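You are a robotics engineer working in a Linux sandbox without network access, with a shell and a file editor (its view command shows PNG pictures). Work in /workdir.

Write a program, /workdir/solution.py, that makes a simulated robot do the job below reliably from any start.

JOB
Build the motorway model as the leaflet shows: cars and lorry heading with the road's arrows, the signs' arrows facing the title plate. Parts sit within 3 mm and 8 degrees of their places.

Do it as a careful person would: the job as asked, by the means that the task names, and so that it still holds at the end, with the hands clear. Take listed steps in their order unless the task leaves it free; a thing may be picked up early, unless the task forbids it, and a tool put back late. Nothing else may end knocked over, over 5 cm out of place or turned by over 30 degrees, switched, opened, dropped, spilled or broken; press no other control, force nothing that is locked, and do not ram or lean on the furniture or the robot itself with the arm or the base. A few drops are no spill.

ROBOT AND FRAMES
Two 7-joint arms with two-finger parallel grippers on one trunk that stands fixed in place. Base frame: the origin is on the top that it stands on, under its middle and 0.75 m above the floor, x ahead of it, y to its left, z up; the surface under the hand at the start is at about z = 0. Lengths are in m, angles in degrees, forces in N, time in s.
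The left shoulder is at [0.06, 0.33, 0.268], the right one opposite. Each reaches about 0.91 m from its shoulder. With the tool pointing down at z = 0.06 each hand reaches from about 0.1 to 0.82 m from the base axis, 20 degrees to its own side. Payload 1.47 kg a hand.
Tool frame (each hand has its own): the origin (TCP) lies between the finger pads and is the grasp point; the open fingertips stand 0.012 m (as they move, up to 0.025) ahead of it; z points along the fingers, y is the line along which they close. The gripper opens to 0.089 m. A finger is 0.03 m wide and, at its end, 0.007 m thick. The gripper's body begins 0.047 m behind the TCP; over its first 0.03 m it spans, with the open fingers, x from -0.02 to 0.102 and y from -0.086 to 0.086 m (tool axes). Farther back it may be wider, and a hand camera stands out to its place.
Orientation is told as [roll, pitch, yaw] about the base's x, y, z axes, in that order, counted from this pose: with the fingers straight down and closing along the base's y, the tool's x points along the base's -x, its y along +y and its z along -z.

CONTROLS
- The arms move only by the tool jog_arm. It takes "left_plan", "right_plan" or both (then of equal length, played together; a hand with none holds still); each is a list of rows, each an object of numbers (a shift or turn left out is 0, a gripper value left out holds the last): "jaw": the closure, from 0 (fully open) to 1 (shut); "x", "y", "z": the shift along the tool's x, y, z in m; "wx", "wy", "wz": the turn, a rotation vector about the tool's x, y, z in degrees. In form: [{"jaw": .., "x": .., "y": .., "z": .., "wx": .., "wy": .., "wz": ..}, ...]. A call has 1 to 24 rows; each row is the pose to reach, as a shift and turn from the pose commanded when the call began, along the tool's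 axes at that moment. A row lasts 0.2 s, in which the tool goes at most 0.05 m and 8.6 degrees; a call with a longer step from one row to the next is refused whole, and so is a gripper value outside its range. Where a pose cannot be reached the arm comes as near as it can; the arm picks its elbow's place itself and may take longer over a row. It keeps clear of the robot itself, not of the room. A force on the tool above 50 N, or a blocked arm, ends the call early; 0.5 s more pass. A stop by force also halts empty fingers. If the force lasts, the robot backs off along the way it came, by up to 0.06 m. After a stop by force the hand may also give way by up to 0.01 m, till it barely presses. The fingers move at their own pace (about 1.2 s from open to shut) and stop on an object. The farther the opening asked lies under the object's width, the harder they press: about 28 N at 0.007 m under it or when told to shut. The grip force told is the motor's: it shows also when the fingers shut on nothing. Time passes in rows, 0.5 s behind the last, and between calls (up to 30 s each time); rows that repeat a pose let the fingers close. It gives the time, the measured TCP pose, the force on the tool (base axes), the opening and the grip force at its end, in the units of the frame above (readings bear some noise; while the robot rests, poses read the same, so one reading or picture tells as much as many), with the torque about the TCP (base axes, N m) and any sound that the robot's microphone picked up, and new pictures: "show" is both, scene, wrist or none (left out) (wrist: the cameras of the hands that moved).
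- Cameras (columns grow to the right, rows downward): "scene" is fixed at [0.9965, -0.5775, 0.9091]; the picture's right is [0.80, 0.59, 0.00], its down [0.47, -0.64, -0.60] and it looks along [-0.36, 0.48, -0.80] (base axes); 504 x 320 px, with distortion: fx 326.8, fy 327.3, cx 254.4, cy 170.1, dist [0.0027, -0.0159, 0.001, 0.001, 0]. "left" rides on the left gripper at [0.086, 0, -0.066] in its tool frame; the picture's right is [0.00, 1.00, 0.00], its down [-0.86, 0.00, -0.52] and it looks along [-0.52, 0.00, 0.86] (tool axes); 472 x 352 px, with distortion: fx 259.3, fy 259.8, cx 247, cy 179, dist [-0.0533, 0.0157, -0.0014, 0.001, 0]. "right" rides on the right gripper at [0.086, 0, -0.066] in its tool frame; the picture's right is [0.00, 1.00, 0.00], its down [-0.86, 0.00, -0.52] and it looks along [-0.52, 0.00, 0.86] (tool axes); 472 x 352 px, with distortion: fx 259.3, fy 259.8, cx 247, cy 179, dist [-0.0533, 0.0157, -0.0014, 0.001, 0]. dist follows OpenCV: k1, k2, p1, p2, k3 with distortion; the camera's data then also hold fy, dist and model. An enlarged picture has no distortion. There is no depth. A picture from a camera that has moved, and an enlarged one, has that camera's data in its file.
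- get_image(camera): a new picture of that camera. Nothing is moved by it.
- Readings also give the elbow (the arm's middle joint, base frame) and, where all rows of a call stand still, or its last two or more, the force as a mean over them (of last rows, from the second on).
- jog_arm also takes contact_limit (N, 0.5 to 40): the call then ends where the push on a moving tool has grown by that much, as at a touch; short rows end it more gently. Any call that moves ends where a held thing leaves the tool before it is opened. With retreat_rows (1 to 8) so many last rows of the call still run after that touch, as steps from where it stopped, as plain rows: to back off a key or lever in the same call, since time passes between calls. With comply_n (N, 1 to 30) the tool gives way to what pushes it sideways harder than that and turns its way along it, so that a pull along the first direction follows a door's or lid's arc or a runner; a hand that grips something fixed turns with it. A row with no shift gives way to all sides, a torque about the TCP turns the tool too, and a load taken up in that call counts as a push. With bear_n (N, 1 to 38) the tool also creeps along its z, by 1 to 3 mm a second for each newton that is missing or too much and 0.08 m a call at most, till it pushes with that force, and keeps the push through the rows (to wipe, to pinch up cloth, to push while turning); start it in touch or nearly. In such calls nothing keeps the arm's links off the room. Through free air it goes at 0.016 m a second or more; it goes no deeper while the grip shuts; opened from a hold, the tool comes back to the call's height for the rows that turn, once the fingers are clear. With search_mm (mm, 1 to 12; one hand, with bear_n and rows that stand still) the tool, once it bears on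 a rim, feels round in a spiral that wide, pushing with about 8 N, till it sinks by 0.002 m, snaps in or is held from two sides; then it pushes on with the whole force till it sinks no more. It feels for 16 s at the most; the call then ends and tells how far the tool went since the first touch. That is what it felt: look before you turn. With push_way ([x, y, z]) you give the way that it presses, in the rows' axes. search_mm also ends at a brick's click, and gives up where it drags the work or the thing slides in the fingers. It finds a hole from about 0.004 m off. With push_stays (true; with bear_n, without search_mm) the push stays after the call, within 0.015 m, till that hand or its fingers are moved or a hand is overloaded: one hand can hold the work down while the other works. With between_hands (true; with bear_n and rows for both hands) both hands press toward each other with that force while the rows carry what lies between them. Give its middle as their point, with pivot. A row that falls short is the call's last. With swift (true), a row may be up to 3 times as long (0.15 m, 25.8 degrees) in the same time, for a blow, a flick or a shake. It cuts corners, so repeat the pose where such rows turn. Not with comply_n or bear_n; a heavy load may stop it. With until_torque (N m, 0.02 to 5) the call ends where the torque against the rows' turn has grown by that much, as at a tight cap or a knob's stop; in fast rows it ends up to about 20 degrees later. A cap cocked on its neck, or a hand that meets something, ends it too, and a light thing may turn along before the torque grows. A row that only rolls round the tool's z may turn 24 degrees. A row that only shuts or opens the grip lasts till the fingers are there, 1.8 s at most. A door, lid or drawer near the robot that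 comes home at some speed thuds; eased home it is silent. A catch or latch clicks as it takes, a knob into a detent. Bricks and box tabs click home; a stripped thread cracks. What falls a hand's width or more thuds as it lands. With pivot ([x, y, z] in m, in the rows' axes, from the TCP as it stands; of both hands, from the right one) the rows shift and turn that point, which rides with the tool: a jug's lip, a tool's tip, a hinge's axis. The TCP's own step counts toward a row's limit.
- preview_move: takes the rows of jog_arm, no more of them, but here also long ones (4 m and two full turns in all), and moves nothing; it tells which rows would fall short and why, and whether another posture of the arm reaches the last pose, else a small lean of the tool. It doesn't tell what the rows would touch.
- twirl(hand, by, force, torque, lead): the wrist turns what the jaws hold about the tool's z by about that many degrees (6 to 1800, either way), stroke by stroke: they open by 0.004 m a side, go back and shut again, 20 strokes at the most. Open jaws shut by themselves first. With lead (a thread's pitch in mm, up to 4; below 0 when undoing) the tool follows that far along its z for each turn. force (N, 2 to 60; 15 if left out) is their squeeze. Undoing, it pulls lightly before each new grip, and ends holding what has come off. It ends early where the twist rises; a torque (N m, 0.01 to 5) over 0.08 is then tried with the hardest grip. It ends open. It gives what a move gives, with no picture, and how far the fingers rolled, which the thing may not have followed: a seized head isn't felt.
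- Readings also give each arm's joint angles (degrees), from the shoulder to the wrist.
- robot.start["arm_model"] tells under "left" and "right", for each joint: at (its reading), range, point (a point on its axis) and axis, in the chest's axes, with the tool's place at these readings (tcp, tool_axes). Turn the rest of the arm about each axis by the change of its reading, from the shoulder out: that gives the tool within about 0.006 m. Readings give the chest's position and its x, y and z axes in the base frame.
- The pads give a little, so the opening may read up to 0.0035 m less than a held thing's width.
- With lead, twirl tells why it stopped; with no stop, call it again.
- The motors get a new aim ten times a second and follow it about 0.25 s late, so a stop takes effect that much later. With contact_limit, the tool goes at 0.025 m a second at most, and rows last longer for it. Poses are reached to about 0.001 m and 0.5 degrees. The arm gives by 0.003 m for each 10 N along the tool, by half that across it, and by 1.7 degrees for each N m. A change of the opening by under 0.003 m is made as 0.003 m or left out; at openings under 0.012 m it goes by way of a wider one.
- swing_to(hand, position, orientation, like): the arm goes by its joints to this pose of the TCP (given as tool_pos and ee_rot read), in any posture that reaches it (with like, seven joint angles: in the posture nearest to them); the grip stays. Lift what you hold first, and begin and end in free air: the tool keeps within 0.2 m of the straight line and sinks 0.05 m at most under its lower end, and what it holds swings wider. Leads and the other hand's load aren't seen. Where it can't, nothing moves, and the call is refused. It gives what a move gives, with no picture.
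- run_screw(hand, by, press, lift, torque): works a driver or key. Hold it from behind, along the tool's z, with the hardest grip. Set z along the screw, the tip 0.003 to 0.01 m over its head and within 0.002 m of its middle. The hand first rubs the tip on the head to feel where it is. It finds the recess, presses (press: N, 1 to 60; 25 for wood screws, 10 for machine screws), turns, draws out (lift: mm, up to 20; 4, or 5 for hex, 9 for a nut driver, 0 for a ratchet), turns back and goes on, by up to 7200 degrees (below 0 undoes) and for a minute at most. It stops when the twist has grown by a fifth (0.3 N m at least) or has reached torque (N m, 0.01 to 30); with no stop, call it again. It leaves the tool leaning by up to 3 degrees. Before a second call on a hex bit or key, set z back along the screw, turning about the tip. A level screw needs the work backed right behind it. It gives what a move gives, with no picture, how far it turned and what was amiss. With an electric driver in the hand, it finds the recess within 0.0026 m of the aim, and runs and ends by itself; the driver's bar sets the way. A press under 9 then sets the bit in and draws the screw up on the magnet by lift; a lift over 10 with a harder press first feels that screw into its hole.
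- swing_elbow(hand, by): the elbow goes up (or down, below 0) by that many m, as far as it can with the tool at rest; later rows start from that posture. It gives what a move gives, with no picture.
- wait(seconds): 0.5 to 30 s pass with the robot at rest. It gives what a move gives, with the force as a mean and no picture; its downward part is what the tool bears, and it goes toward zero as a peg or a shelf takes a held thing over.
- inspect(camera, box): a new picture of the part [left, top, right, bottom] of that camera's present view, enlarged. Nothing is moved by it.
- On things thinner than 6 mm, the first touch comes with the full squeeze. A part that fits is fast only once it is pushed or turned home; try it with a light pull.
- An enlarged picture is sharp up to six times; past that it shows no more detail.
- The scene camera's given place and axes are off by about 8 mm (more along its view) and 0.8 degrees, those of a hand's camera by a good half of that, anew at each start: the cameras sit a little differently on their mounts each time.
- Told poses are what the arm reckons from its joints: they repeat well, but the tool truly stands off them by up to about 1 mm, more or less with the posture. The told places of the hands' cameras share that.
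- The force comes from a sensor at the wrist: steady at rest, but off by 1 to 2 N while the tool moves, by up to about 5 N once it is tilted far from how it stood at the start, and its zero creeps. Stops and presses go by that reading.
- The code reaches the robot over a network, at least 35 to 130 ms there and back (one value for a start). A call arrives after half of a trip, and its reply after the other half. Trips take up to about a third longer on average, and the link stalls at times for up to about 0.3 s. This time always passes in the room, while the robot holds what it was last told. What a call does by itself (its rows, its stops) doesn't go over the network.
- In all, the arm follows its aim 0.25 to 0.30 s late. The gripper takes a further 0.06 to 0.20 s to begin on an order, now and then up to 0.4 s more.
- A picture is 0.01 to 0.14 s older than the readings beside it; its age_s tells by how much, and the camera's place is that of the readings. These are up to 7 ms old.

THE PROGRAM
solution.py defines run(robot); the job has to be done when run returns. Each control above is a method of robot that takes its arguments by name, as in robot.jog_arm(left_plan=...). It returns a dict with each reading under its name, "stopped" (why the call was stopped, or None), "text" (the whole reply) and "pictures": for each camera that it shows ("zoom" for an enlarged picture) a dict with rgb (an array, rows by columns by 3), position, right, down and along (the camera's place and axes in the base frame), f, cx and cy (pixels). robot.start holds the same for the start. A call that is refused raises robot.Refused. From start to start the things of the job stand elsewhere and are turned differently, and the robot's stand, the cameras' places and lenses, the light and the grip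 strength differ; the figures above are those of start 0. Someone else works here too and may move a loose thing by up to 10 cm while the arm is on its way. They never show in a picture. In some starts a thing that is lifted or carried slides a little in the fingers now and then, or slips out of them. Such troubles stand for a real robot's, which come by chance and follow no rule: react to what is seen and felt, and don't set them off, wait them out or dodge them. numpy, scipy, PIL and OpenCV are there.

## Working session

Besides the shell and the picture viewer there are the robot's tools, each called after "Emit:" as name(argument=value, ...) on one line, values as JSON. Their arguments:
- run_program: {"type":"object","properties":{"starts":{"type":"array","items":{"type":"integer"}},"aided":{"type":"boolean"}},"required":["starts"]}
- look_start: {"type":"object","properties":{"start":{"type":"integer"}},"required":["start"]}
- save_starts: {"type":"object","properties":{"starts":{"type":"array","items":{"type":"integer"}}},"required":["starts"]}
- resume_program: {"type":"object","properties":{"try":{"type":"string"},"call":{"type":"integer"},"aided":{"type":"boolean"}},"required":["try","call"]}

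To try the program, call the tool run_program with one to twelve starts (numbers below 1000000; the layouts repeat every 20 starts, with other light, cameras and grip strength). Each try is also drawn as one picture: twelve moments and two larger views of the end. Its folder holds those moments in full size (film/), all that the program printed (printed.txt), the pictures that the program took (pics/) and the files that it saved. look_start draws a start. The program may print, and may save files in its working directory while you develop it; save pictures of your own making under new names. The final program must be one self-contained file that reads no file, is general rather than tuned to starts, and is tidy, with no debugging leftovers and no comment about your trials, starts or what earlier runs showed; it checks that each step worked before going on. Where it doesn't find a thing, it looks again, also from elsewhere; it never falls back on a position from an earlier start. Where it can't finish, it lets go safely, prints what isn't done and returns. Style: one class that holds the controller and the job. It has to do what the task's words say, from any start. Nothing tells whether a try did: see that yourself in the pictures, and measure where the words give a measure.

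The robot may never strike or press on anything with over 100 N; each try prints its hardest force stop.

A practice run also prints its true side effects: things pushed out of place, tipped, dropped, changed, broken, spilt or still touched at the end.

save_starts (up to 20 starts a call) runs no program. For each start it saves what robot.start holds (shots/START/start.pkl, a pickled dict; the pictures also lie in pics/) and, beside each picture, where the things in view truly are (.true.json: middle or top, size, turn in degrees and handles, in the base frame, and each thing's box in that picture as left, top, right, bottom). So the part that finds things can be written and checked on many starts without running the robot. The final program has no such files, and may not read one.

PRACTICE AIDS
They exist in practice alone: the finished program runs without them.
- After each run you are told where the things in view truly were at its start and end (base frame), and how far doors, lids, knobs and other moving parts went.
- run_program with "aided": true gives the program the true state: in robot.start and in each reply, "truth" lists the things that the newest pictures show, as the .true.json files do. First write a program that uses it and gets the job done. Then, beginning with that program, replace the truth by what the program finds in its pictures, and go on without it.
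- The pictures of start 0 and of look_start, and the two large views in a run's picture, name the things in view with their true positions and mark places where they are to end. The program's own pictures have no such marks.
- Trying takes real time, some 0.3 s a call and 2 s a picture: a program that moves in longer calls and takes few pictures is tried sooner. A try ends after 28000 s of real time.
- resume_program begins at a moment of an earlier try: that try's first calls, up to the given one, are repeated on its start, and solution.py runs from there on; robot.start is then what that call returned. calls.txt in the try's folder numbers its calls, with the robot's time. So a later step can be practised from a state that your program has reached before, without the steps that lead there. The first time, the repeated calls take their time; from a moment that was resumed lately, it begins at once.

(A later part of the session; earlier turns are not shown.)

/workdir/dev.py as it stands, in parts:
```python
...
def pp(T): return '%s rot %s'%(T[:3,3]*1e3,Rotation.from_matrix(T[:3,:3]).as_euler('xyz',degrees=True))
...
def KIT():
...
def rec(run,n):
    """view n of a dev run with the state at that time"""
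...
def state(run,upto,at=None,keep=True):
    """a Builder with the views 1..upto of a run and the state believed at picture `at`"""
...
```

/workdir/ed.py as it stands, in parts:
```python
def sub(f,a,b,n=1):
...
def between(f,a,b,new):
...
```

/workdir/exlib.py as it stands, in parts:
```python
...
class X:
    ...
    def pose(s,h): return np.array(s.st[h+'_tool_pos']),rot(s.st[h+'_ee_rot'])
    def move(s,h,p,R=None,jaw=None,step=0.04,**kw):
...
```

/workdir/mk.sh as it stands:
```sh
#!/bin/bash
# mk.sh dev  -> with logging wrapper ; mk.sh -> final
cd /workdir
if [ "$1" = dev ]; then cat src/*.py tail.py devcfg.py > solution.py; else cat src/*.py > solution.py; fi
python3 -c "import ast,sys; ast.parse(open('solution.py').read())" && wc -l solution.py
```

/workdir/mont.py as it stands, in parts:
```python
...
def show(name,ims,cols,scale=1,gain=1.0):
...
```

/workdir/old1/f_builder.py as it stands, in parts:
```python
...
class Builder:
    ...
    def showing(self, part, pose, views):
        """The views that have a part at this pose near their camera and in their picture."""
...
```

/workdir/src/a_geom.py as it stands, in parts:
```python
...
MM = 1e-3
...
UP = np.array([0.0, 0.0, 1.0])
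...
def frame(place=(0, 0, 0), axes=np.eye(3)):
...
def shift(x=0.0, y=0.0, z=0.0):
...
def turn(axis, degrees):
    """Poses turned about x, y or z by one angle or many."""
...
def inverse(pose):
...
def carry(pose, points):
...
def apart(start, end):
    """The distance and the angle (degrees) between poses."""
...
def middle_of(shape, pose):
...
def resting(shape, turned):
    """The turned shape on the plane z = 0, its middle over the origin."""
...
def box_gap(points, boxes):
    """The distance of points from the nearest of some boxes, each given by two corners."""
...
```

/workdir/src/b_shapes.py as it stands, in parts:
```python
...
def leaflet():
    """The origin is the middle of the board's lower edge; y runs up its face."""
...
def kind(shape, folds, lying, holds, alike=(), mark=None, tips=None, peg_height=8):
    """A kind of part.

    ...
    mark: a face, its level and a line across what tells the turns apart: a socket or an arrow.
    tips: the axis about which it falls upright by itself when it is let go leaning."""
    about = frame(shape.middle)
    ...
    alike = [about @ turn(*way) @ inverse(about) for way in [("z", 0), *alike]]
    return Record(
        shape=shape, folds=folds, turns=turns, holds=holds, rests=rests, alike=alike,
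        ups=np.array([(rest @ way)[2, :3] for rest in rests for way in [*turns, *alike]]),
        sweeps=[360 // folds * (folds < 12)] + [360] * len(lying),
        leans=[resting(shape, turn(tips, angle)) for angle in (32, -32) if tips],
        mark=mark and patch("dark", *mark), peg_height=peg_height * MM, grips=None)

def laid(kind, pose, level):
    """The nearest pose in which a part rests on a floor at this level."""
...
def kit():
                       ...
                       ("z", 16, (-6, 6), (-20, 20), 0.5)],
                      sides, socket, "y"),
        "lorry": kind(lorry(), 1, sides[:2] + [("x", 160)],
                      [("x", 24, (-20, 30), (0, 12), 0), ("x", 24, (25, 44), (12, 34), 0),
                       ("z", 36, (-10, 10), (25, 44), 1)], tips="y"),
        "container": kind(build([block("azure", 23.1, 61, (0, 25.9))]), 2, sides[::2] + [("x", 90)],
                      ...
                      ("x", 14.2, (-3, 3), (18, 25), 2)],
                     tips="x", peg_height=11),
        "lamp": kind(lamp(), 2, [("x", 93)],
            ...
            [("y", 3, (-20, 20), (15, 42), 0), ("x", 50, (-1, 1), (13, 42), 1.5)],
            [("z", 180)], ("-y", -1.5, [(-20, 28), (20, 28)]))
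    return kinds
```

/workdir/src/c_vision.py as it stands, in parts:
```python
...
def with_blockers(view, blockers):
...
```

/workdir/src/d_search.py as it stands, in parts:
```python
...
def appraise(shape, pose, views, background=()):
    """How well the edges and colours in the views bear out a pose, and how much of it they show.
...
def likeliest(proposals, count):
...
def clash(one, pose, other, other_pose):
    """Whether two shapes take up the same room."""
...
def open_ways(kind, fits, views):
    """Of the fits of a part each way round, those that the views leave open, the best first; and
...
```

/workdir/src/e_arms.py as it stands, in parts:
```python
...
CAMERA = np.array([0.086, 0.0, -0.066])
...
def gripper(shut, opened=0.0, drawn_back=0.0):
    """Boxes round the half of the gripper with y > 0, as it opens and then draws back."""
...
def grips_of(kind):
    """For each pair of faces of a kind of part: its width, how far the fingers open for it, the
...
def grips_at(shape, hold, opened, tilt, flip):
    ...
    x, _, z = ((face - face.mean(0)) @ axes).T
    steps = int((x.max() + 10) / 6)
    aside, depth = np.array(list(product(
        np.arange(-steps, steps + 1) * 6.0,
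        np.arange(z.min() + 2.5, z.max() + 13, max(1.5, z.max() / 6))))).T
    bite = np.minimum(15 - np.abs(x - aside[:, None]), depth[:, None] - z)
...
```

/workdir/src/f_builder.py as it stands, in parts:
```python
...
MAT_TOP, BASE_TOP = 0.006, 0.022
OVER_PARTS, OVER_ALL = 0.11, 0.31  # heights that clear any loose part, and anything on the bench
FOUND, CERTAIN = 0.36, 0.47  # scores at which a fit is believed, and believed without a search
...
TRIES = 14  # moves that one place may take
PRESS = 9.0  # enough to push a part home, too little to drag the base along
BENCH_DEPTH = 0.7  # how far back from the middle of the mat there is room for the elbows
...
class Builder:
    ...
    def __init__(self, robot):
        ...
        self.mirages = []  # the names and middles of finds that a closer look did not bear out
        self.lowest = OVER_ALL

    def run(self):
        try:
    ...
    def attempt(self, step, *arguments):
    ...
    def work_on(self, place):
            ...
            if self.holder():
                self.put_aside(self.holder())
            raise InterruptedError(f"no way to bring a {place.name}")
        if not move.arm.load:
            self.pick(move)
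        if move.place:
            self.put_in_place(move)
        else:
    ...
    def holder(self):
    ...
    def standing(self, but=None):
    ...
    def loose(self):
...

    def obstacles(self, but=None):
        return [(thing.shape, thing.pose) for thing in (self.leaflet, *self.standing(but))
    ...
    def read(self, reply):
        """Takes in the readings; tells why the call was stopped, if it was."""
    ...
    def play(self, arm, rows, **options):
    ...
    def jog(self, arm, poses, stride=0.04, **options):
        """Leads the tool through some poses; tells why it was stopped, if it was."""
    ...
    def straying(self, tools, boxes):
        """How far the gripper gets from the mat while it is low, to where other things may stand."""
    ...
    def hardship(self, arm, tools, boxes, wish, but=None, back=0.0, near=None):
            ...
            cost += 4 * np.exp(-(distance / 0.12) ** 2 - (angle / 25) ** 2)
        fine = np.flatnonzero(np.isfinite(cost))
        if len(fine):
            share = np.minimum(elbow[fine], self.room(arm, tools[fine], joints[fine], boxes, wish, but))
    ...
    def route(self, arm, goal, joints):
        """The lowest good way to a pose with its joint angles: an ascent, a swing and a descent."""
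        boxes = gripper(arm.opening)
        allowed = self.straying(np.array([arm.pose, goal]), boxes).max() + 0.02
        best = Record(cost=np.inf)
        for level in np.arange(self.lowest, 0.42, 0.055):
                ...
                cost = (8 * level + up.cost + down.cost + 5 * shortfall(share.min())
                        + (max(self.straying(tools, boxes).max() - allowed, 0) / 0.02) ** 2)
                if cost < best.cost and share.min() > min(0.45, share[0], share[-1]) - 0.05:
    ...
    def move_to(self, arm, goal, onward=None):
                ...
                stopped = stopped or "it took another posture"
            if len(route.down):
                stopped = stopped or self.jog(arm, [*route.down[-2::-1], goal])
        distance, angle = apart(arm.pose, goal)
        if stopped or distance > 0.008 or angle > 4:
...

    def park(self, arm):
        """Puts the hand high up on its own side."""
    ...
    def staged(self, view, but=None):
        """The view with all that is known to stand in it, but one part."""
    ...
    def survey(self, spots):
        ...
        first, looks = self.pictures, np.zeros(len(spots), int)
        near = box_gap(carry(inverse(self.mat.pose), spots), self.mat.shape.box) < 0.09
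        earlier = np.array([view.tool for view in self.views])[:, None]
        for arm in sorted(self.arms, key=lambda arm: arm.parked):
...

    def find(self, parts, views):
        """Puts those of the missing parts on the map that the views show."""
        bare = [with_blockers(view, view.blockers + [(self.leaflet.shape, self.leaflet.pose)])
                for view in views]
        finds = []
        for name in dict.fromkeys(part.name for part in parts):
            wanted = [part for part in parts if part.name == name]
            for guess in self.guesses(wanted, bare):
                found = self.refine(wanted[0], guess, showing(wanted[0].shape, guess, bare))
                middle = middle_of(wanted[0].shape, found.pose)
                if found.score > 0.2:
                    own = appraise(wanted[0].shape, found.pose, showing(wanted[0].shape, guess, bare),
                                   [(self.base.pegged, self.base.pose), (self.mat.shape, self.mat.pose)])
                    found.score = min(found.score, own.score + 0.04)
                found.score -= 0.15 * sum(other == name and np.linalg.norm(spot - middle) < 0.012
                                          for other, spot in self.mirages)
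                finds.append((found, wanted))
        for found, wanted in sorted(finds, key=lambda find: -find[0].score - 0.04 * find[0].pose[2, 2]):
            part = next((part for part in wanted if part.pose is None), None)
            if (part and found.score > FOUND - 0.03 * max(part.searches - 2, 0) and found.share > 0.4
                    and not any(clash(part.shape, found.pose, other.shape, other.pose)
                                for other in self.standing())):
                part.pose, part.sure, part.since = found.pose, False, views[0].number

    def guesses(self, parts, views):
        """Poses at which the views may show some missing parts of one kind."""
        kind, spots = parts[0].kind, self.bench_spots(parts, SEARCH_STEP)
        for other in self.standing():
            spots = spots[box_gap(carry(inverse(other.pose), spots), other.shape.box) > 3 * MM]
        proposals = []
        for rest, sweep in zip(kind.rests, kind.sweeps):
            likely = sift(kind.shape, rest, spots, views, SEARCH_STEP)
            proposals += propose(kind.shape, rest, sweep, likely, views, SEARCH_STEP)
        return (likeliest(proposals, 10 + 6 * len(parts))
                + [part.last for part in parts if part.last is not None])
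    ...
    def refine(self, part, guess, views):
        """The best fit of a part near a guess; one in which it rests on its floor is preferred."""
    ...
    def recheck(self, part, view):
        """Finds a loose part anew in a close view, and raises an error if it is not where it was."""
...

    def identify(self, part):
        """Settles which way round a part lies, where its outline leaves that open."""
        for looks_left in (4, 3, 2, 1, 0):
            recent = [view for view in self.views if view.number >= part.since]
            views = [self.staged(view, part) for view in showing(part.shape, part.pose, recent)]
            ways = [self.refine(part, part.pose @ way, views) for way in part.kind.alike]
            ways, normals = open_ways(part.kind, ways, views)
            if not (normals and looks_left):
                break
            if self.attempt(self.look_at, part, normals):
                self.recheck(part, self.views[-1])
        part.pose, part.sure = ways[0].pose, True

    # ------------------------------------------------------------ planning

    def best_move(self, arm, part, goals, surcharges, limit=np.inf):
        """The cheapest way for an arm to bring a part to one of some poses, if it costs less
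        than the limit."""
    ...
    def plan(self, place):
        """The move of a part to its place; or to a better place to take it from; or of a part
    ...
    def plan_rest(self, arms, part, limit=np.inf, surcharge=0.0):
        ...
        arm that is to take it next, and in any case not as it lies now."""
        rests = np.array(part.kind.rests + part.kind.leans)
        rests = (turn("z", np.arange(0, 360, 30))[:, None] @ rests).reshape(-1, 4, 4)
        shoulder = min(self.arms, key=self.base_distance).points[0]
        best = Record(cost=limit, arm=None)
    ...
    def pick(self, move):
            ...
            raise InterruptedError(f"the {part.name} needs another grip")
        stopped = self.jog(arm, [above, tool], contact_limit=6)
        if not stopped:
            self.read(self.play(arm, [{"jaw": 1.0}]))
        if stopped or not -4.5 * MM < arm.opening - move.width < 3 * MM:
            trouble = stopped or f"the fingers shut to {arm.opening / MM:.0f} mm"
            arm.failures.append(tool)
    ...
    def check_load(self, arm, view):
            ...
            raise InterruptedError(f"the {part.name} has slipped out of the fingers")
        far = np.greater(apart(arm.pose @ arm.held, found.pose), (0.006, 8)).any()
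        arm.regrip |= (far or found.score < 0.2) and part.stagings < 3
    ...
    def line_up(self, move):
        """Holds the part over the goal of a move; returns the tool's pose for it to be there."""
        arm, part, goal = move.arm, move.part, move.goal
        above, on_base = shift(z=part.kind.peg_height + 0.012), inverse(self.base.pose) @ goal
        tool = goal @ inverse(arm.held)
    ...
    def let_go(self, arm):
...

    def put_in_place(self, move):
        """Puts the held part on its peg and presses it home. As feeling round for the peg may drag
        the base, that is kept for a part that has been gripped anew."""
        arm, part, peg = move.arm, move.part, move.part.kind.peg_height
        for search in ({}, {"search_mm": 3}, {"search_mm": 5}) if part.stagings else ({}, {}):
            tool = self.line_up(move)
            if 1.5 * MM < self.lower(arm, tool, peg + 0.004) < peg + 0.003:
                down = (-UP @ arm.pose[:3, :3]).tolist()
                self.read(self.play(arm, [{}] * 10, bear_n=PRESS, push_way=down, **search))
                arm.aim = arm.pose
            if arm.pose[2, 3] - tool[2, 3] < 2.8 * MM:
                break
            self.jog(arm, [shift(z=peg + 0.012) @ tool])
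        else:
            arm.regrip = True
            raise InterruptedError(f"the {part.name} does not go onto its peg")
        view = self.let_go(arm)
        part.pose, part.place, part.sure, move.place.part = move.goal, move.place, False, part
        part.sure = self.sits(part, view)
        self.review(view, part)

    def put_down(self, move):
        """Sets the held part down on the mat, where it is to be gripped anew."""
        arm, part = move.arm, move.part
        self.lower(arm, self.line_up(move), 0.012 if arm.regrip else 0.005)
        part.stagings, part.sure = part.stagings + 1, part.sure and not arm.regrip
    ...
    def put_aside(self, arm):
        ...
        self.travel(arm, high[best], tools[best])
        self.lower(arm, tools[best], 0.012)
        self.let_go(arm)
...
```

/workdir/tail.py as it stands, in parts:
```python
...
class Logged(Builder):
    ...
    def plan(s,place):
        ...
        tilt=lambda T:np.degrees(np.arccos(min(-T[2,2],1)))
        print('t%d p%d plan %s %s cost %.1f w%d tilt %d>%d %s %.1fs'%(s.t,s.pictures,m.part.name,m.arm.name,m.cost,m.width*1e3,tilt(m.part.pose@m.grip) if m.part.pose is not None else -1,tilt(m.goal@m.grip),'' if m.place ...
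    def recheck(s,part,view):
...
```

```bash
cd /workdir; cat dev.py | head -90; cat ed.py; cat runs/013*48*/dev_calls.txt | grep STOP | cut -c1-400 | head -5
```

```text
import sys,glob,pickle,time
for _f in sorted(glob.glob('/workdir/src/*.py')): exec(compile(open(_f).read(),_f,'exec'))
from mont import show
from geo import logs,lab,ortho,tri,onz
np.set_printoptions(precision=3,suppress=True,linewidth=170)
def overlay(view,items,gain=1.3,scale=1):
    im=np.clip(view.rgb*gain,0,255).astype(np.uint8)
    if scale!=1: im=cv2.resize(im,None,fx=scale,fy=scale,interpolation=cv2.INTER_CUBIC)
    for it in items:
        l=outline(it[0],it[1],view)
        for p in l.pixels: cv2.circle(im,tuple((((p+.5)*scale-.5)*16).astype(int)),10,(255,0,255),-1,cv2.LINE_AA,4)
    return im
def shapefit(fn,P,free,poses,obs,vtrust,ptrust=None,spreads=(2,1,.6,.4,.3,.25),quiet=False,pprior=3.0):
    """obs: list of [instance, view, correction(6)] ; returns P, poses"""
    P=dict(P); P0=dict(P); n=len(free); keys=list(poses); pose0=dict(poses); poses=dict(poses)
    for sp in spreads:
        S=fn(P); D=[]
        for k in free:
            Q=dict(P); Q[k]+=0.003; S2=fn(Q)
            j=cKDTree(np.c_[S2.points,S2.out*2e-4]).query(np.c_[S.points,S.out*2e-4])[1]
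            d=(S2.points[j]-S.points)/0.003; d[np.linalg.norm(d,axis=1)>0.012]=0
            D.append((d,(S2.rounding[j]-S.rounding)/0.003))
        N=n+6*len(keys)+6*len(obs); H=np.zeros((N,N)); g=np.zeros(N); sup=[]
        for m,(key,v,c) in enumerate(obs):
            T=nudged(poses[key],c); l=outline(S,T,v)
            if len(l.index)==0: sup.append(0); continue
            sc=max(sp*MM*np.median(l.gain),.9); gap,w=match(v,l,S.brighter[l.index],sc)
            sup.append(np.mean(w*np.exp(-.5*(gap/sc)**2)))
            w=w/(1+(gap/(.8*sc))**2)**2/sc**2
            J=np.zeros((len(gap),N))
            for a,(d,dr) in enumerate(D):
                J[:,a]=(l.slope[:,:3]*d[l.index]).sum(1)+dr[l.index]*l.gain
            a=n+6*keys.index(key); J[:,a:a+6]=l.slope; b=n+6*len(keys)+6*m; J[:,b:b+6]=l.slope
            H+=J.T@(J*w[:,None]); g+=J.T@(w*gap)
            H[b:b+6,b:b+6]+=vtrust; g[b:b+6]-=vtrust@c
        for m in range(len(obs)):
            b=n+6*len(keys)+6*m; H[b:b+6,b:b+6]+=np.eye(6)
        for a,k in enumerate(free): H[a,a]+=pprior**-2; g[a]+=(P0[k]-P[k])*pprior**-2
        for m,k in enumerate(keys):
            a=n+6*m; W=(ptrust or {}).get(k,np.linalg.inv(doubt(5,5))); H[a:a+6,a:a+6]+=W; g[a:a+6]+=W@offset(poses[k],pose0[k])
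        C=np.linalg.inv(H); x=C@g
        for a,k in enumerate(free): P[k]+=x[a]
        for m,k in enumerate(keys): poses[k]=nudged(poses[k],x[n+6*m:n+6*m+6])
        for m,o in enumerate(obs): o[2]=o[2]+x[n+6*len(keys)+6*m:][:6]
    if not quiet: print(', '.join('%s=%.2f(%.2f)'%(k,P[k],C[a,a]**.5) for a,k in enumerate(free))); print('support',np.array(sup))
    return P,poses
def pp(T): return '%s rot %s'%(T[:3,3]*1e3,Rotation.from_matrix(T[:3,:3]).as_euler('xyz',degrees=True))
_L=None
def calview(k,i):
    global _L
    _L=_L or logs(); e=_L[k][i]; v=develop(e['pic']); C=pickle.load(open('/workdir/cal.pkl','rb')).get((k,e['cam']),np.eye(4)); v.told=v.pose; v.pose=v.told@C
    v.pic=dict(e['pic'],position=v.pose[:3,3],right=v.pose[:3,0],down=v.pose[:3,1],along=v.pose[:3,2]); return v
_K=None
def KIT():
    global _K
    _K=_K or kit(); return _K
def rec(run,n):
    """view n of a dev run with the state at that time"""
    d=pickle.load(open(f'/workdir/runs/{run}/dev/{n:03d}.pkl','rb')); p=dict(d['pic'],rgb=cv2.imdecode(d['pic']['rgb'],1)); v=develop(p); a=d['arms'][d['cam']]
    v.tool=a['pose']; v.told=v.tool@a['mount']; v.pose=v.told@a['lens']; v.blockers=[(fingers(round(a['opening']/MM)),v.tool)]; v.d=d; v.a=a; v.raw=p['rgb']; v.number=n
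    v.things=[(KIT()[q[0]].shape,q[1],q[0]) for q in d['parts'] if q[1] is not None]
    v.load=None if a['load'] is None else (KIT()[d['parts'][a['load']][0]].shape,v.tool@a['held'],d['parts'][a['load']][0])
    return v
def state(run,upto,at=None,keep=True):
    """a Builder with the views 1..upto of a run and the state believed at picture `at`"""
    r=Record(start=pickle.load(open(f'/workdir/runs/{run}/dev/start.pkl','rb')),Refused=KeyError); b=Builder(r)
    d=pickle.load(open(f'/workdir/runs/{run}/dev/{at or upto:03d}.pkl','rb')); b.base.pose,b.mat.pose,b.leaflet.pose=d['base'],d['mat'],d['leaflet']; b.lowest=OVER_PARTS
    A={a.name:a for a in b.arms}
    for a in b.arms: a.lens=d['arms'][a.name]['lens']
    for n in range(max(1,upto-35),upto+1):
        v=rec(run,n); v.arm=A[v.d['cam']]; v.pose=v.told@v.arm.lens
        if v.load: v.blockers.append(v.load[:2])
        b.views.append(v)
    b.pictures=upto+1
    if keep:
        for p,q in zip(b.parts,d['parts']): p.pose=q[1]
    return b
def crop(v,S,P,s=3,pad=12,raw=False,size=None):
    u=project(v,carry(inverse(v.pose)@P,S.corners))[0]; lo=np.maximum(u.min(0)-pad,0).astype(int); hi=np.minimum(u.max(0)+pad,v.rgb.shape[1::-1]).astype(int)
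    im=overlay(v,[] if raw else [(S,P)],1.4,s); return im[lo[1]*s:hi[1]*s,lo[0]*s:hi[0]*s]
def sub(f,a,b,n=1):
    s=open('/workdir/src/'+f).read(); assert s.count(a)>=1,(f,a); assert n==0 or s.count(a)==n,(f,a,s.count(a)); open('/workdir/src/'+f,'w').write(s.replace(a,b))
def between(f,a,b,new):
    s=open('/workdir/src/'+f).read(); assert s.count(a)==1,(a,s.count(a)); i=s.index(a); j=s.index(b,i); open('/workdir/src/'+f,'w').write(s[:i]+new+s[j:])
103 t206.0 r673+7.4 jog_arm right {'contact_limit': 5, 'rows': 10, 'last': {'x': 0.0001, 'y': 0.0001, 'z': 0.0143, 'wx': 0.0186, 'wy': 0.0601, 'wz': 0.0167}} -> [0.4065, -0.2998, 0.0501] [0.1, -0.3, -180.0] F [-0.2, -0.4, 0.4] M [0.06, 0.01, 0.0] w 0.0161 21.8 q [5.2, -1.9, -0.2, 153.7, -0.1, 28.4, 5.0] STOP stopped in row 10 (right hand): the force on the tool changed by as much as was asked; the
134 t251.5 r766+3.4 swing_to right {'hand': 'right', 'position': [0.592, -0.3, 0.196], 'orientation': [0.0, -15.0, 179.924], 'like': [2.922, 26.158, -0.027, 85.369, 0.783, 83.455, 2.782]} -> [0.4437, -0.076, 0.2033] [0.8, -14.7, -120.4] F [7.8, -11.5, -1.2] M [1.0, 0.75, -0.33] w 0.0 16.1 q [35.9, 9.9, 0.9, 107.4, -6.8, 76.2, -20.5] STOP stopped (right hand): the held thing left the tool; the comm
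163 t300.2 r875+7.2 jog_arm right {'contact_limit': 5, 'rows': 10, 'last': {'x': 0.0001, 'y': 0.0001, 'z': 0.014, 'wx': -0.0265, 'wy': -0.0815, 'wz': -0.0028}} -> [0.599, -0.2992, 0.052] [0.0, -0.3, -179.9] F [-0.7, -0.5, 0.7] M [0.05, -0.08, 0.0] w 0.0161 21.9 q [3.3, 27.1, 0.0, 111.5, 0.0, 41.7, 3.2] STOP stopped in row 10 (right hand): the force on the tool changed by as much as was asked; the 
171 t313.8 r902+3.1 jog_arm right {'rows': 5, 'last': {'x': 0.0255, 'y': 0.0001, 'z': 0.0968, 'wx': 0.0363, 'wy': 0.0169, 'wz': 0.0802}} -> [0.2121, -0.768, 0.1655] [0.5, -13.8, 155.3] F [1.1, -0.2, 1.2] M [-0.02, 0.06, 0.01] w 0.0584 0.2 q [-11.7, 18.6, -59.6, 114.0, 6.2, 65.8, -49.5] STOP stopped in row 5 (right hand): the force on the tool passed its limit at 68 N (the readings are from after t
175 t325.2 r933+4.3 jog_arm right {'rows': 3, 'last': {'x': -0.0111, 'y': -0.0006, 'z': 0.0475, 'wx': 0.097, 'wy': 0.2513, 'wz': 0.2293}} -> [0.2128, -0.7675, 0.1306] [4.5, 13.1, -24.5] F [1.0, 0.3, 2.9] M [0.03, -0.04, 0.01] w 0.0609 2.0 q [-16.7, 25.1, -57.1, 113.1, 15.4, 66.1, 123.7] STOP stopped in row 3 (right hand): the held thing left the tool; the commanded pose is now the measured one
```

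```bash
cd /workdir; ls *.py; wc -l t1.py t2.py t3.py truth.py; cat t1.py t2.py t3.py truth.py | cut -c1-220; ls runs/013_start45; grep -n -m3 " find" runs/01[0-3]*/printed.txt | cut -c1-420
```

```text
cl.py
colstat.py
colstat2.py
dev.py
devcfg.py
ed.py
endv.py
errs.py
ex1.py
ex2.py
exlib.py
fake.py
fitbase.py
fitbase2.py
fitparts.py
geo.py
mont.py
probe_tail.py
solution.py
t1.py
t2.py
t3.py
t_arm.py
t_b3.py
t_beam.py
t_beam2.py
t_big.py
t_car.py
t_col.py
t_col2.py
t_drift.py
t_hull.py
t_ik.py
t_leaf.py
t_mark.py
t_null.py
t_route.py
t_scene.py
t_search.py
t_sh.py
t_tree.py
t_tw.py
t_wrap.py
tail.py
truth.py
vw.py
  19 t1.py
  22 t2.py
   4 t3.py
  11 truth.py
  56 total
from ed import *
sub('e_arms.py','''        joints = (joints + np.pi) % (2 * np.pi) - np.pi
''','''        joints[:, 1:] = (joints[:, 1:] + np.pi) % (2 * np.pi) - np.pi
''',1)
sub('f_builder.py','''        return (best.score > FOUND and distance.min() < 2.8 * MM and angle.min() < 7
''','''        return (best.score > FOUND - 0.06 and distance.min() < 2.8 * MM and angle.min() < 7
''',1)
sub('f_builder.py','''        if not carries:
            view = self.look_at(part, [front] if part.kind.mark and front[2] > -0.5 else sides)
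            if not self.sits(part, view):
                print(f"The {part.name} does not sit in its place.")
                part.place.part, part.place, part.sure, part.since = None, None, False, view.number
                self.recheck(part, view)
''','''        normals = [front] if part.kind.mark and front[2] > -0.5 else sides
        if not (carries or any(self.sits(part, self.look_at(part, normals)) for _ in range(2))):
            print(f"The {part.name} does not sit in its place.")
            part.place.part, part.place, part.sure, part.since = None, None, False, self.pictures - 2
            self.recheck(part, self.views[-1])
''',1)
from dev import *
ims=[]
for R,T in (('013_start45',rec('013_start45',96).things),('013_start55',rec('013_start55',180).things)):
    T=[t for t in rec(R,96 if '45' in R else 179).things if t[2]=='orange sign'][0][1]
    b=state(R,23 if '45' in R else 22,keep=False); d=rec(R,30).d
    b.base.pose,b.mat.pose=d['base'],d['mat']
    cast={}
    for v in b.views[1:9]:
        try: cast.setdefault(v.arm.name,[]).append(road_cast(b.base.shape,b.base.pose,b.staged(v)))
        except Exception as e: pass
    for v in b.views: v.cast=np.nanmean(cast[v.arm.name],0)
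    print(cast)
    p=[p for p in b.parts if p.name=='orange sign'][0]
    bare=[with_blockers(v,v.blockers+[(b.leaflet.shape,b.leaflet.pose)]) for v in b.views]
    sv=showing(p.shape,T,bare); f=b.refine(p,T,sv); print(pp(f.pose),f.score,f.share)
    for v in sv:
        a=appraise(p.shape,f.pose,[v]); print(v.number,a); ims.append(crop(v,p.shape,f.pose,4,15,raw=True))
        k,px,_=visible(p.shape,f.pose,v,p.shape.skin,(p.shape.paint=='orange')&((p.shape.normals*unit((inverse(f.pose)@v.pose)[:3,3]-p.shape.skin)).sum(1)>.25))
        if len(px): c=np.median(sample(np.moveaxis(v.rgb,-1,0),px),1); print('   rgb',c,hue(c)-v.cast,hue(PAINTS['orange'][0]),hue(PAINTS['orange'][1]))
    for g in b.guesses([p],bare)[:6]:
        f=b.refine(p,g,showing(p.shape,g,bare)); print('  guess',pp(g),'%.2f'%f.score)
show('a',ims,4)
from dev import *
t=time.time()
for n,k in KIT().items():
    print(n,[(round(g.width*1e3),len(g.costs),g.costs.min().round(1) if len(g.costs) else None) for g in grips_of(k)],'%.1f'%(time.time()-t))
import json,glob,numpy as np
NAME={'model base':'base','model hedge':'hedge','white model car':'white car','yellow model car':'yellow car','red model car':'red car','model lorry':'lorry','model container':'container','model tree':'tree','gantry post
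def things(s):
    out=[]
    for f in sorted(glob.glob(f'/workdir/shots/{s}/pics/*.true.json')):
        for t in json.load(open(f))['things']:
            if not any(o['name']==NAME.get(t['name'],t['name']) and o['centre']==t['centre'] for o in out): out.append(dict(t,name=NAME.get(t['name'],t['name'])))
    return out
if __name__=='__main__':
    for s in range(20):
        T=things(s); print(s,len(T),' '.join('%s(%d,%d,%d%s)'%(t['name'][:2] if 'car' not in t['name'] else t['name'][0].upper(),t['centre'][0]*1e3,t['centre'][1]*1e3,t['yaw'],' T%d'%t['tilt'] if t['tilt']>1 else '') for
calls.txt
dev
dev_calls.txt
film
film.png
pics
printed.txt
solution.py
runs/010_start28/printed.txt:13: find 21 views 114s: hedge 382,-119,25/90, hedge -, hedge -, white car 672,-683,0/179, yellow car -, red car -, lorry 354,85,59/6, container 693,-30,127/7, tree 586,120,4/0, tree -, tree -, post 470,-516,-1/0, post 511,-571,39/0, beam 354,-670,37/2, blue sign 428,-559,-156/0, green sign 493,-730,12/0, orange sign -, lamp 596,-615,149/0, lamp 596,-690,-11/0
runs/010_start28/printed.txt:14: find 12 views 10s: hedge 265,10,15/0, hedge 431,-70,85/0, yellow car -, red car -, tree 673,-84,-9/1, tree 537,-89,-3/0, orange sign 653,-556,23/0
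runs/010_start28/printed.txt:16: find 1 views 1s: hedge 393,-122,52/0
runs/010_start29/printed.txt:13: find 22 views 125s: hedge 401,335,59/0, hedge 431,263,54/0, hedge 417,189,86/0, white car 545,171,-91/0, yellow car 672,266,-103/0, red car 580,261,5/0, lorry 388,436,14/8, container 637,404,162/0, tree 560,416,1/0, tree 648,165,1/0, tree 667,71,-6/1, post 597,-249,8/0, post 652,-263,67/0, beam 478,-193,-3/0, blue sign 537,-386,-116/0, green sign 536,-260,-66/0, orange sign 569,-510,1
runs/011_start40/printed.txt:13: find 21 views 122s: hedge 304,236,168/0, hedge 383,232,3/0, hedge 438,328,9/0, white car 609,179,-168/0, yellow car 587,326,29/0, red car 704,66,-179/89, lorry 459,511,44/0, container 708,287,-1/89, tree 623,241,-3/0, tree 514,333,-4/0, tree 626,566,-76/77, post 540,-290,20/0, post 546,-510,70/0, beam 396,-329,94/0, blue sign 522,-409,-171/0, green sign 455,-362,-167/0, orange sign 45
runs/011_start40/printed.txt:130: find 1 views 1s: container 445,253,122/0
runs/011_start40/printed.txt:225: find 1 views 0s: green sign 455,-362,11/2
runs/011_start44/printed.txt:14: find 22 views 111s: hedge 286,-61,28/0, hedge 432,-43,106/0, hedge 365,57,42/0, white car 671,-21,77/0, yellow car 669,-173,-125/0, red car 462,121,-9/0, lorry 389,154,-116/5, container 505,-114,168/0, tree 646,118,1/0, tree 542,280,-97/77, tree 588,-23,4/0, post 610,-728,0/0, post 688,-792,101/95, beam 407,-589,91/0, blue sign 513,-560,-10/0, green sign 501,-629,143/0, orange sign 64
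runs/012_start22/printed.txt:13: find 23 views 163s: hedge 242,307,95/0, hedge 437,359,124/0, hedge 455,179,159/0, white car 693,200,-32/11, yellow car 554,447,173/12, red car 670,307,-151/0, lorry 376,442,34/8, container 620,385,122/0, tree 525,367,4/0, tree 521,197,-1/0, tree 598,153,-1/0, post 669,-420,51/0, post 469,-352,14/0, beam 407,-290,91/0, blue sign 457,-268,-106/0, green sign 509,-320,82/0, orange sign 58
runs/012_start25/printed.txt:13: find 22 views 167s: hedge 409,329,58/0, hedge 438,191,99/0, hedge 348,294,-9/0, white car 684,263,130/15, yellow car 588,197,-33/0, red car 674,322,-122/0, lorry 399,410,72/0, container 554,410,120/0, tree 664,378,0/0, tree 648,202,-4/0, tree 522,349,2/0, post 621,-167,7/0, post 525,-377,18/0, beam 404,-290,-87/89, blue sign 478,-322,-12/0, green sign 518,-264,50/0, orange sign 460,-4
runs/012_start25/printed.txt:127: find 1 views 1s: tree 633,297,0/3
runs/012_start35/printed.txt:13: find 21 views 178s: hedge 309,-52,89/0, hedge 351,-4,44/10, hedge 424,-131,106/0, white car 637,135,-13/0, yellow car 557,-132,-87/0, red car 465,133,-126/0, lorry 357,81,-43/0, container 690,-190,33/10, tree 680,78,-3/0, tree 587,52,2/0, tree 546,-54,0/0, post 514,-624,73/0, post 469,-784,147/95, beam 348,-665,78/7, blue sign 579,-729,-8/1, green sign 457,-567,141/0, orange sign -, l
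runs/012_start35/printed.txt:14: find 14 views 2s: orange sign -
runs/012_start35/printed.txt:54: find 1 views 1s: hedge 287,47,36/0
runs/012_start36/printed.txt:5:Giving up: cannot find leaflet
runs/013_start45/printed.txt:13: find 23 views 173s: hedge 438,191,99/0, hedge 409,329,58/0, hedge 347,294,169/0, white car 683,263,130/15, yellow car 587,198,-33/0, red car 674,323,-122/0, lorry 398,410,72/0, container 554,410,120/0, tree 664,378,0/0, tree 648,202,7/0, tree 521,349,6/0, post 524,-376,18/0, post 621,-166,10/0, beam 407,-289,92/0, blue sign 478,-321,-12/0, green sign 517,-263,-129/0, orange sign -, la
runs/013_start45/printed.txt:14: find 15 views 2s: orange sign 459,-483,2/99
runs/013_start45/printed.txt:117: find 1 views 1s: container 508,393,121/0
runs/013_start48/printed.txt:13: find 22 views 169s: hedge 382,-118,53/0, hedge 275,17,16/0, hedge 430,-69,85/0, white car 183,-748,-40/89, yellow car 619,30,12/0, red car 549,17,47/0, lorry 353,97,59/6, container 692,-19,127/8, tree 584,132,-2/0, tree 538,-88,6/0, tree 674,-83,0/0, post 470,-516,-1/0, post 511,-570,40/0, beam 354,-670,37/2, blue sign 428,-558,-156/0, green sign 493,-730,13/0, orange sign 653,-555,-1
runs/013_start48/printed.txt:59: find 2 views 2s: hedge 373,-10,-16/0
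runs/013_start48/printed.txt:133: find 1 views 1s: white car -
runs/013_start55/printed.txt:13: find 22 views 166s: hedge 309,-52,90/0, hedge 423,-131,106/0, hedge 351,-4,43/9, white car 637,135,-13/0, yellow car 556,-132,-86/0, red car 464,133,-126/0, lorry 356,80,-43/0, container 689,-189,33/9, tree 680,79,-7/0, tree 586,52,1/0, tree 545,-54,0/0, post 515,-622,74/0, post 470,-783,143/95, beam 349,-663,79/4, blue sign 579,-727,-6/0, green sign 458,-565,-38/0, orange sign -, lam
runs/013_start55/printed.txt:14: find 14 views 2s: orange sign -
runs/013_start55/printed.txt:46: find 1 views 1s: hedge 272,0,33/0
runs/013_start56/printed.txt:13: find 22 views 145s: hedge 424,252,160/0, hedge 345,257,0/0, hedge 383,179,147/0, white car 584,260,-14/0, yellow car 567,395,81/0, red car 545,451,33/10, lorry 422,459,171/4, container 665,175,3/1, tree 675,401,2/0, tree 645,333,-7/0, tree 534,189,1/0, post 515,-362,72/0, post 410,-180,0/0, beam 353,-331,100/9, blue sign 460,-291,-63/0, green sign 524,-433,-79/0, orange sign 469,-177,
runs/013_start56/printed.txt:52: find 1 views 1s: hedge 404,195,119/0
runs/013_start56/printed.txt:130: find 2 views 2s: container 657,162,9/0
```

```bash
cd /workdir; cat > t1.py <<'EOF'
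from ed import *
F='f_builder.py'
# --- finding
between(F,'    def find(self, parts, views):','    def guesses(self','''    def find(self, parts, views):
        """Puts those of the missing parts on the map that the views show. The white car, which
        looks like much else, is sought when the rest is known."""
        bare = [with_blockers(view, view.blockers + [(self.leaflet.shape, self.leaflet.pose)])
                for view in views]
        names = dict.fromkeys(part.name for part in parts)
        for last in (False, True):
            kinds = [[part for part in parts if part.name == name]
                     for name in names if (name == "white car") == last]
            finds = [(self.weigh(wanted[0], guess, bare), wanted)
                     for wanted in kinds for guess in self.guesses(wanted, bare)]
            finds.sort(key=lambda find: -find[0].score - 0.04 * find[0].pose[2, 2])
            for found, wanted in finds:
                part = next((part for part in wanted if part.pose is None), None)
                if (part and found.score > FOUND - 0.03 * max(part.searches - 2, 0) and found.share > 0.4
                        and not any(clash(part.shape, found.pose, other.shape, other.pose)
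                                    for other in self.standing())):
                    part.pose, part.sure, part.since = found.pose, False, views[0].number

    def weigh(self, part, guess, views):
        """The fit of a part near a guess. It scores less where it leans on the edges of the base or
        the mat, lies far from the mat, or has turned out to be a mirage before."""
        views = showing(part.shape, guess, views)
        found = self.refine(part, guess, views)
        if found.score > 0.2:
            background = [(self.base.pegged, self.base.pose), (self.mat.shape, self.mat.pose)]
            found.score = min(found.score, appraise(part.shape, found.pose, views, background).score + 0.04)
        middle = middle_of(part.shape, found.pose)
        found.score -= np.interp(self.off_mat(middle[None])[0], (0.06, 0.15), (0, 0.12))
        found.score -= 0.15 * sum(name == part.name and np.linalg.norm(spot - middle) < 0.012
                                  for name, spot in self.mirages)
        return found

''')
sub(F,'likeliest(proposals, 10 + 6 * len(parts))','likeliest(proposals, 12 + 6 * len(parts))')
sub(F,'''        near = box_gap(carry(inverse(self.mat.pose), spots), self.mat.shape.box) < 0.09
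''','''        near = self.off_mat(spots) < 0.09
''')
sub(F,'''    def obstacles(self, but=None):''','''    def off_mat(self, points):
        return box_gap(carry(inverse(self.mat.pose), points * [1, 1, 0]), self.mat.shape.box)

    def obstacles(self, but=None):''')
between(F,'    def identify(self, part):','    # ------------------------------------------------------------ planning','''    def identify(self, part):
        """Settles which way round a part lies, where its outline leaves that open. One that lies
        off the mat, among other things, has to be seen from two sides."""
        for looks_left in (4, 3, 2, 1, 0):
            recent = [view for view in self.views if view.number >= part.since]
            views = [self.staged(view, part) for view in showing(part.shape, part.pose, recent)]
            ways = [self.refine(part, part.pose @ way, views) for way in part.kind.alike]
            ways, normals = open_ways(part.kind, ways, views)
            if ways[0].share < (1.2 if self.off_mat(middle_of(part.shape, part.pose)[None]) > 0.03 else 0.3):
                normals = normals or [UP]
            if not (normals and looks_left):
                break
            if self.attempt(self.look_at, part, normals):
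                self.recheck(part, self.views[-1])
        part.pose, part.sure = ways[0].pose, True

''')
sub(F,'''                self.put_aside(self.holder())
            raise InterruptedError(f"no way to bring a {place.name}")
''','''                self.put_aside(self.holder())
            for part in self.loose():
                if part.name == place.name:
                    part.sure, part.since = False, self.pictures
            raise InterruptedError(f"no way to bring the {place.name}")
''')
# --- routes
sub(F,'''        allowed = self.straying(np.array([arm.pose, goal]), boxes).max() + 0.02
''','')
sub(F,'''                        + (max(self.straying(tools, boxes).max() - allowed, 0) / 0.02) ** 2)''','''                        + (max(self.straying(tools, boxes).max() - 0.02, 0) / 0.02) ** 2)''')
sub(F,'''            if len(route.down):
                stopped = stopped or self.jog(arm, [*route.down[-2::-1], goal])
''','''            if len(route.down) and not stopped:
                stopped = self.descend(arm, [*route.down[-2::-1], goal], final)
''')
sub(F,'''    def park(self, arm):''','''    def descend(self, arm, poses, final):
        """Comes down through some poses: with care where other things may stand, and never again
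        where one is met. Tells why the tool was stopped, if it was."""
        if self.straying(np.array(poses[-1:]), gripper(arm.opening))[0] < 0.01:
            return self.jog(arm, poses)
        stopped = self.jog(arm, poses, contact_limit=9)
        if stopped:
            self.bumps += [arm.pose[:3, 3], final[:3, 3]]
            self.jog(arm, [shift(z=0.02) @ arm.pose])
        return stopped

    def park(self, arm):''')
sub(F,'''        fine = np.flatnonzero(np.isfinite(cost))
''','''        for bump in self.bumps:
            cost += 30 * np.exp(-(np.linalg.norm(tools[:, :3, 3] - bump, axis=1) / 0.07) ** 2)
        fine = np.flatnonzero(np.isfinite(cost))
''')
sub(F,'''        self.lowest = OVER_ALL

''','''        self.bumps = []  # where a tool met something that is not on the map
        self.lowest = OVER_ALL

''')
# --- slides
sub(F,'(0.006, 8)).any()','(0.009, 16)).any()')
sub(F,'''        above, on_base = shift(z=part.kind.peg_height + 0.012), inverse''','''        above, on_base = shift(z=part.kind.peg_height + HOVER), inverse''')
sub(F,'''PRESS = 9.0''','''HOVER = 0.012  # how far over its peg a part is lined up
PRESS = 9.0''')
between(F,'    def put_in_place(self, move):','        view = self.let_go(arm)\n        part.pose, part.place','''    def put_in_place(self, move):
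        """Puts the held part on its peg and presses it home. As feeling round for the peg may drag
        the base, that is kept for later attempts. A part that touches too early has slid along
        the camera's line of sight, which no picture shows."""
        arm, part, peg = move.arm, move.part, move.part.kind.peg_height
        for search in ({}, {"search_mm": 3}, {"search_mm": 5}) if part.stagings else ({}, {}, {}):
            tool = self.line_up(move)
            height = self.lower(arm, tool, peg + HOVER)
            if 1.5 * MM < height < peg + 2 * MM:
                down = (-UP @ arm.pose[:3, :3]).tolist()
                self.read(self.play(arm, [{}] * 10, bear_n=PRESS, push_way=down, **search))
                arm.aim, height = arm.pose, arm.pose[2, 3] - tool[2, 3]
            if height < 5.5 * MM:
                break
            sight = tool[:3, :3] @ (middle_of(part.shape, arm.held) - CAMERA)
            slide = frame(sight / min(sight[2], -0.05) * -max(height - peg, 0))
            arm.held = inverse(tool) @ slide @ tool @ arm.held
            self.jog(arm, [shift(z=max(height, peg) + HOVER) @ tool])
        else:
            arm.regrip = True
            raise InterruptedError(f"the {part.name} does not go onto its peg")
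''')
sub(F,'self.lower(arm, self.line_up(move), 0.012 if arm.regrip else 0.005)','self.lower(arm, self.line_up(move), HOVER)')
sub(F,'self.lower(arm, tools[best], 0.012)','self.lower(arm, tools[best], HOVER)')
# --- picking at the floor
sub(F,'''        stopped = self.jog(arm, [above, tool], contact_limit=6)
        if not stopped:
''','''        stopped = self.jog(arm, [above, tool], contact_limit=6)
        if stopped and apart(arm.pose, tool)[0] < 2.5 * MM:
            stopped = None
        if not stopped:
''')
# --- rests
sub(F,'''        rests = np.array(part.kind.rests + part.kind.leans)
        rests = (turn("z", np.arange(0, 360, 30))[:, None] @ rests).reshape(-1, 4, 4)
''','''        rests = (turn("z", np.arange(0, 360, 30))[:, None] @ part.kind.stands).reshape(-1, 4, 4)
''')
B='b_shapes.py'
sub(B,'''    return Record(
        shape=shape, folds''','''    stands = np.array([rest @ way for rest in rests for way in alike])
    stands = [*stands[np.unique(stands[:, 2, :3].round() + 0, axis=0, return_index=True)[1]],
              *(turn(tips[0], side * tips[1]) for side in (1, -1) if tips)]
    return Record(
        shape=shape, folds''')
sub(B,'''        leans=[resting(shape, turn(tips, angle)) for angle in (32, -32) if tips],
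''','''        stands=np.array([resting(shape, way) for way in stands]),
''')
sub(B,'''    tips: the axis about which it falls upright by itself when it is let go leaning."""''','''    tips: an axis and an angle by which it may be let go leaning, to fall upright by itself."""''')
sub(B,'tips="y")','tips=("y", 32))',2)
sub(B,'sides, socket, "y"),','sides, socket, ("y", 32)),',2)
sub(B,'tips="x", peg','tips=("x", 32), peg')
EOF
python3 t1.py && ./mk.sh dev
cat > t2.py <<'EOF'
from dev import *
b=state('013_start45',95); d=rec('013_start45',95).d
for p,q in zip(b.parts,d['parts']):
    if q[2]: p.place=b.places[b.parts.index(p)]
for a in b.arms: a.parked=True
part=b.parts[16]; print(part.name,pp(part.pose)); print([np.round(s[2,:3],2) for s in part.kind.stands])
for g in grips_of(part.kind): print(g.width,len(g.costs))
for n,k in KIT().items(): print(n,len(k.stands))
for i in range(4):
    t=time.time(); m=b.plan(b.places[16])
    if not m.arm: print('none'); break
    tilt=lambda T:np.degrees(np.arccos(min(-T[2,2],1)))
    print(m.part.name,m.arm.name,'cost %.1f w%d tilt %d>%d'%(m.cost,m.width*1e3,tilt(m.part.pose@m.grip),tilt(m.goal@m.grip)),pp(m.goal),'grip',pp(m.grip),bool(m.place),time.time()-t)
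    if m.place: break
    m.part.pose=m.goal if not .5<m.goal[2,2]<.99 else laid(m.part.kind,m.goal,MAT_TOP); m.part.stagings+=1
EOF
python3 t2.py
```

```text
2215 solution.pyTraceback (most recent call last):
  File "/workdir/t2.py", line 4, in <module>
    if q[2]: p.place=b.places[b.parts.index(p)]
                              ~~~~~~~~~~~~~^^^
ValueError: The truth value of an array with more than one element is ambiguous. Use a.any() or a.all()
```

```bash
cd /workdir; sed -i 's/^for p,q in zip(b.parts,d\[.parts.\]):/for i,(p,q) in enumerate(zip(b.parts,d["parts"])):/; s/b.places\[b.parts.index(p)\]/b.places[i]/' t2.py; python3 t2.py
```

```text
orange sign [ 458.617 -462.549    8.815] rot [99.632 -0.51   2.781]
[array([ 0.  , -0.98, -0.19]), array([0., 0., 1.]), array([ 0.  ,  0.98, -0.19])]
0.003 2616
0.05 4648
hedge 6
lorry 6
container 7
tree 2
post 2
beam 4
lamp 2
white car 6
yellow car 6
red car 6
blue sign 3
green sign 3
orange sign 3
orange sign right cost 21.2 w50 tilt 5>3 [ 543.128 -219.521   15.576] rot [101.   0. -90.] grip [ 0.    21.282 15.586] rot [ -0.  75. -90.] False 0.29698681831359863
orange sign right cost 37.9 w50 tilt 3>3 [ 523.116 -359.519   15.576] rot [101.   0. -90.] grip [ 0.    19.833 15.974] rot [ -0.  75. -90.] False 0.517484188079834
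orange sign right cost 56.0 w50 tilt 3>3 [ 543.128 -219.521   15.576] rot [101.   0. -90.] grip [ 0.    19.833 15.974] rot [ -0.  75. -90.] False 0.26140427589416504
orange sign right cost 73.9 w50 tilt 3>3 [ 523.116 -359.519   15.576] rot [101.   0. -90.] grip [ 0.    19.833 15.974] rot [ -0.  75. -90.] False 0.50555419921875
```

```bash
cd /workdir; cat > t1.py <<'EOF'
from ed import *
sub('b_shapes.py','''("-y", -1.5, [(-20, 28), (20, 28)]))''','''("-y", -1.5, [(-20, 28), (20, 28)]), ("x", 13))''')
sub('e_arms.py','''    steps = int((x.max() + 10) / 6)
    aside, depth = np.array(list(product(
        np.arange(-steps, steps + 1) * 6.0,
''','''    step = 3.0 if np.ptp(one) < 4 else 6.0
    steps = int((x.max() + 11) / step)
    aside, depth = np.array(list(product(
        np.arange(-steps, steps + 1) * step,
''')
EOF
python3 t1.py; python3 t2.py; python3 t3.py
```

```text
orange sign [ 458.617 -462.549    8.815] rot [99.632 -0.51   2.781]
[array([ 0.  , -0.98, -0.19]), array([0., 0., 1.]), array([ 0.  ,  0.98, -0.19]), array([0.  , 0.22, 0.97]), array([ 0.  , -0.22,  0.97])]
0.003 2676
0.05 9794
hedge 6
lorry 6
container 7
tree 2
post 2
beam 4
lamp 2
white car 6
yellow car 6
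red car 6
blue sign 5
green sign 5
orange sign 5
orange sign right cost 21.2 w50 tilt 5>3 [ 543.128 -219.521   15.576] rot [101.   0. -90.] grip [ 0.    20.505 12.688] rot [ -0.  75. -90.] False 0.6482453346252441
orange sign left cost 30.5 w50 tilt 41>46 [406.521 202.868   7.597] rot [ 13.   0. -60.] grip [ 0.    24.42  24.278] rot [-180.  -60.  -90.] False 0.8472602367401123
orange sign left cost 1.8 w3 tilt 0>0 [402.7    65.698 104.   ] rot [ 0.     0.    89.955] grip [ 6.     0.    39.536] rot [180.   0.   0.] True 0.07301163673400879
hedge [(16, 6246, np.float64(0.2)), (56, 5226, np.float64(2.1)), (16, 6260, np.float64(0.7))] 0.4
lorry [(24, 5854, np.float64(0.2)), (24, 4055, np.float64(3.0)), (36, 3874, np.float64(4.0))] 0.8
container [(23, 6736, np.float64(0.2)), (61, 6348, np.float64(1.7)), (26, 6668, np.float64(0.8))] 1.2
tree [(34, 3408, np.float64(0.2)), (34, 3408, np.float64(0.2)), (34, 3408, np.float64(0.2)), (34, 3408, np.float64(0.2)), (34, 3408, np.float64(0.2)), (34, 3408, np.float64(0.2))] 1.2
post [(12, 3226, np.float64(0.2)), (12, 3226, np.float64(0.2)), (75, 2568, np.float64(2.2)), (75, 2568, np.float64(2.2))] 1.5
beam [(15, 4436, np.float64(0.2)), (18, 1377, np.float64(3.7)), (14, 62, np.float64(4.0))] 1.8
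lamp [(4, 8574, np.float64(0.2)), (4, 3070, np.float64(1.2)), (15, 5166, np.float64(1.1))] 2.2
white car [(18, 5568, np.float64(0.2)), (44, 4744, np.float64(2.1)), (17, 5698, np.float64(1.3))] 2.4
yellow car [(18, 5568, np.float64(0.2)), (44, 4744, np.float64(2.1)), (17, 5698, np.float64(1.3))] 2.7
red car [(18, 5568, np.float64(0.2)), (44, 4744, np.float64(2.1)), (17, 5698, np.float64(1.3))] 2.9
blue sign [(3, 2676, np.float64(0.2)), (50, 9794, np.float64(1.7))] 3.1
green sign [(3, 2676, np.float64(0.2)), (50, 9794, np.float64(1.7))] 3.3
orange sign [(3, 2676, np.float64(0.2)), (50, 9794, np.float64(1.7))] 3.5
```

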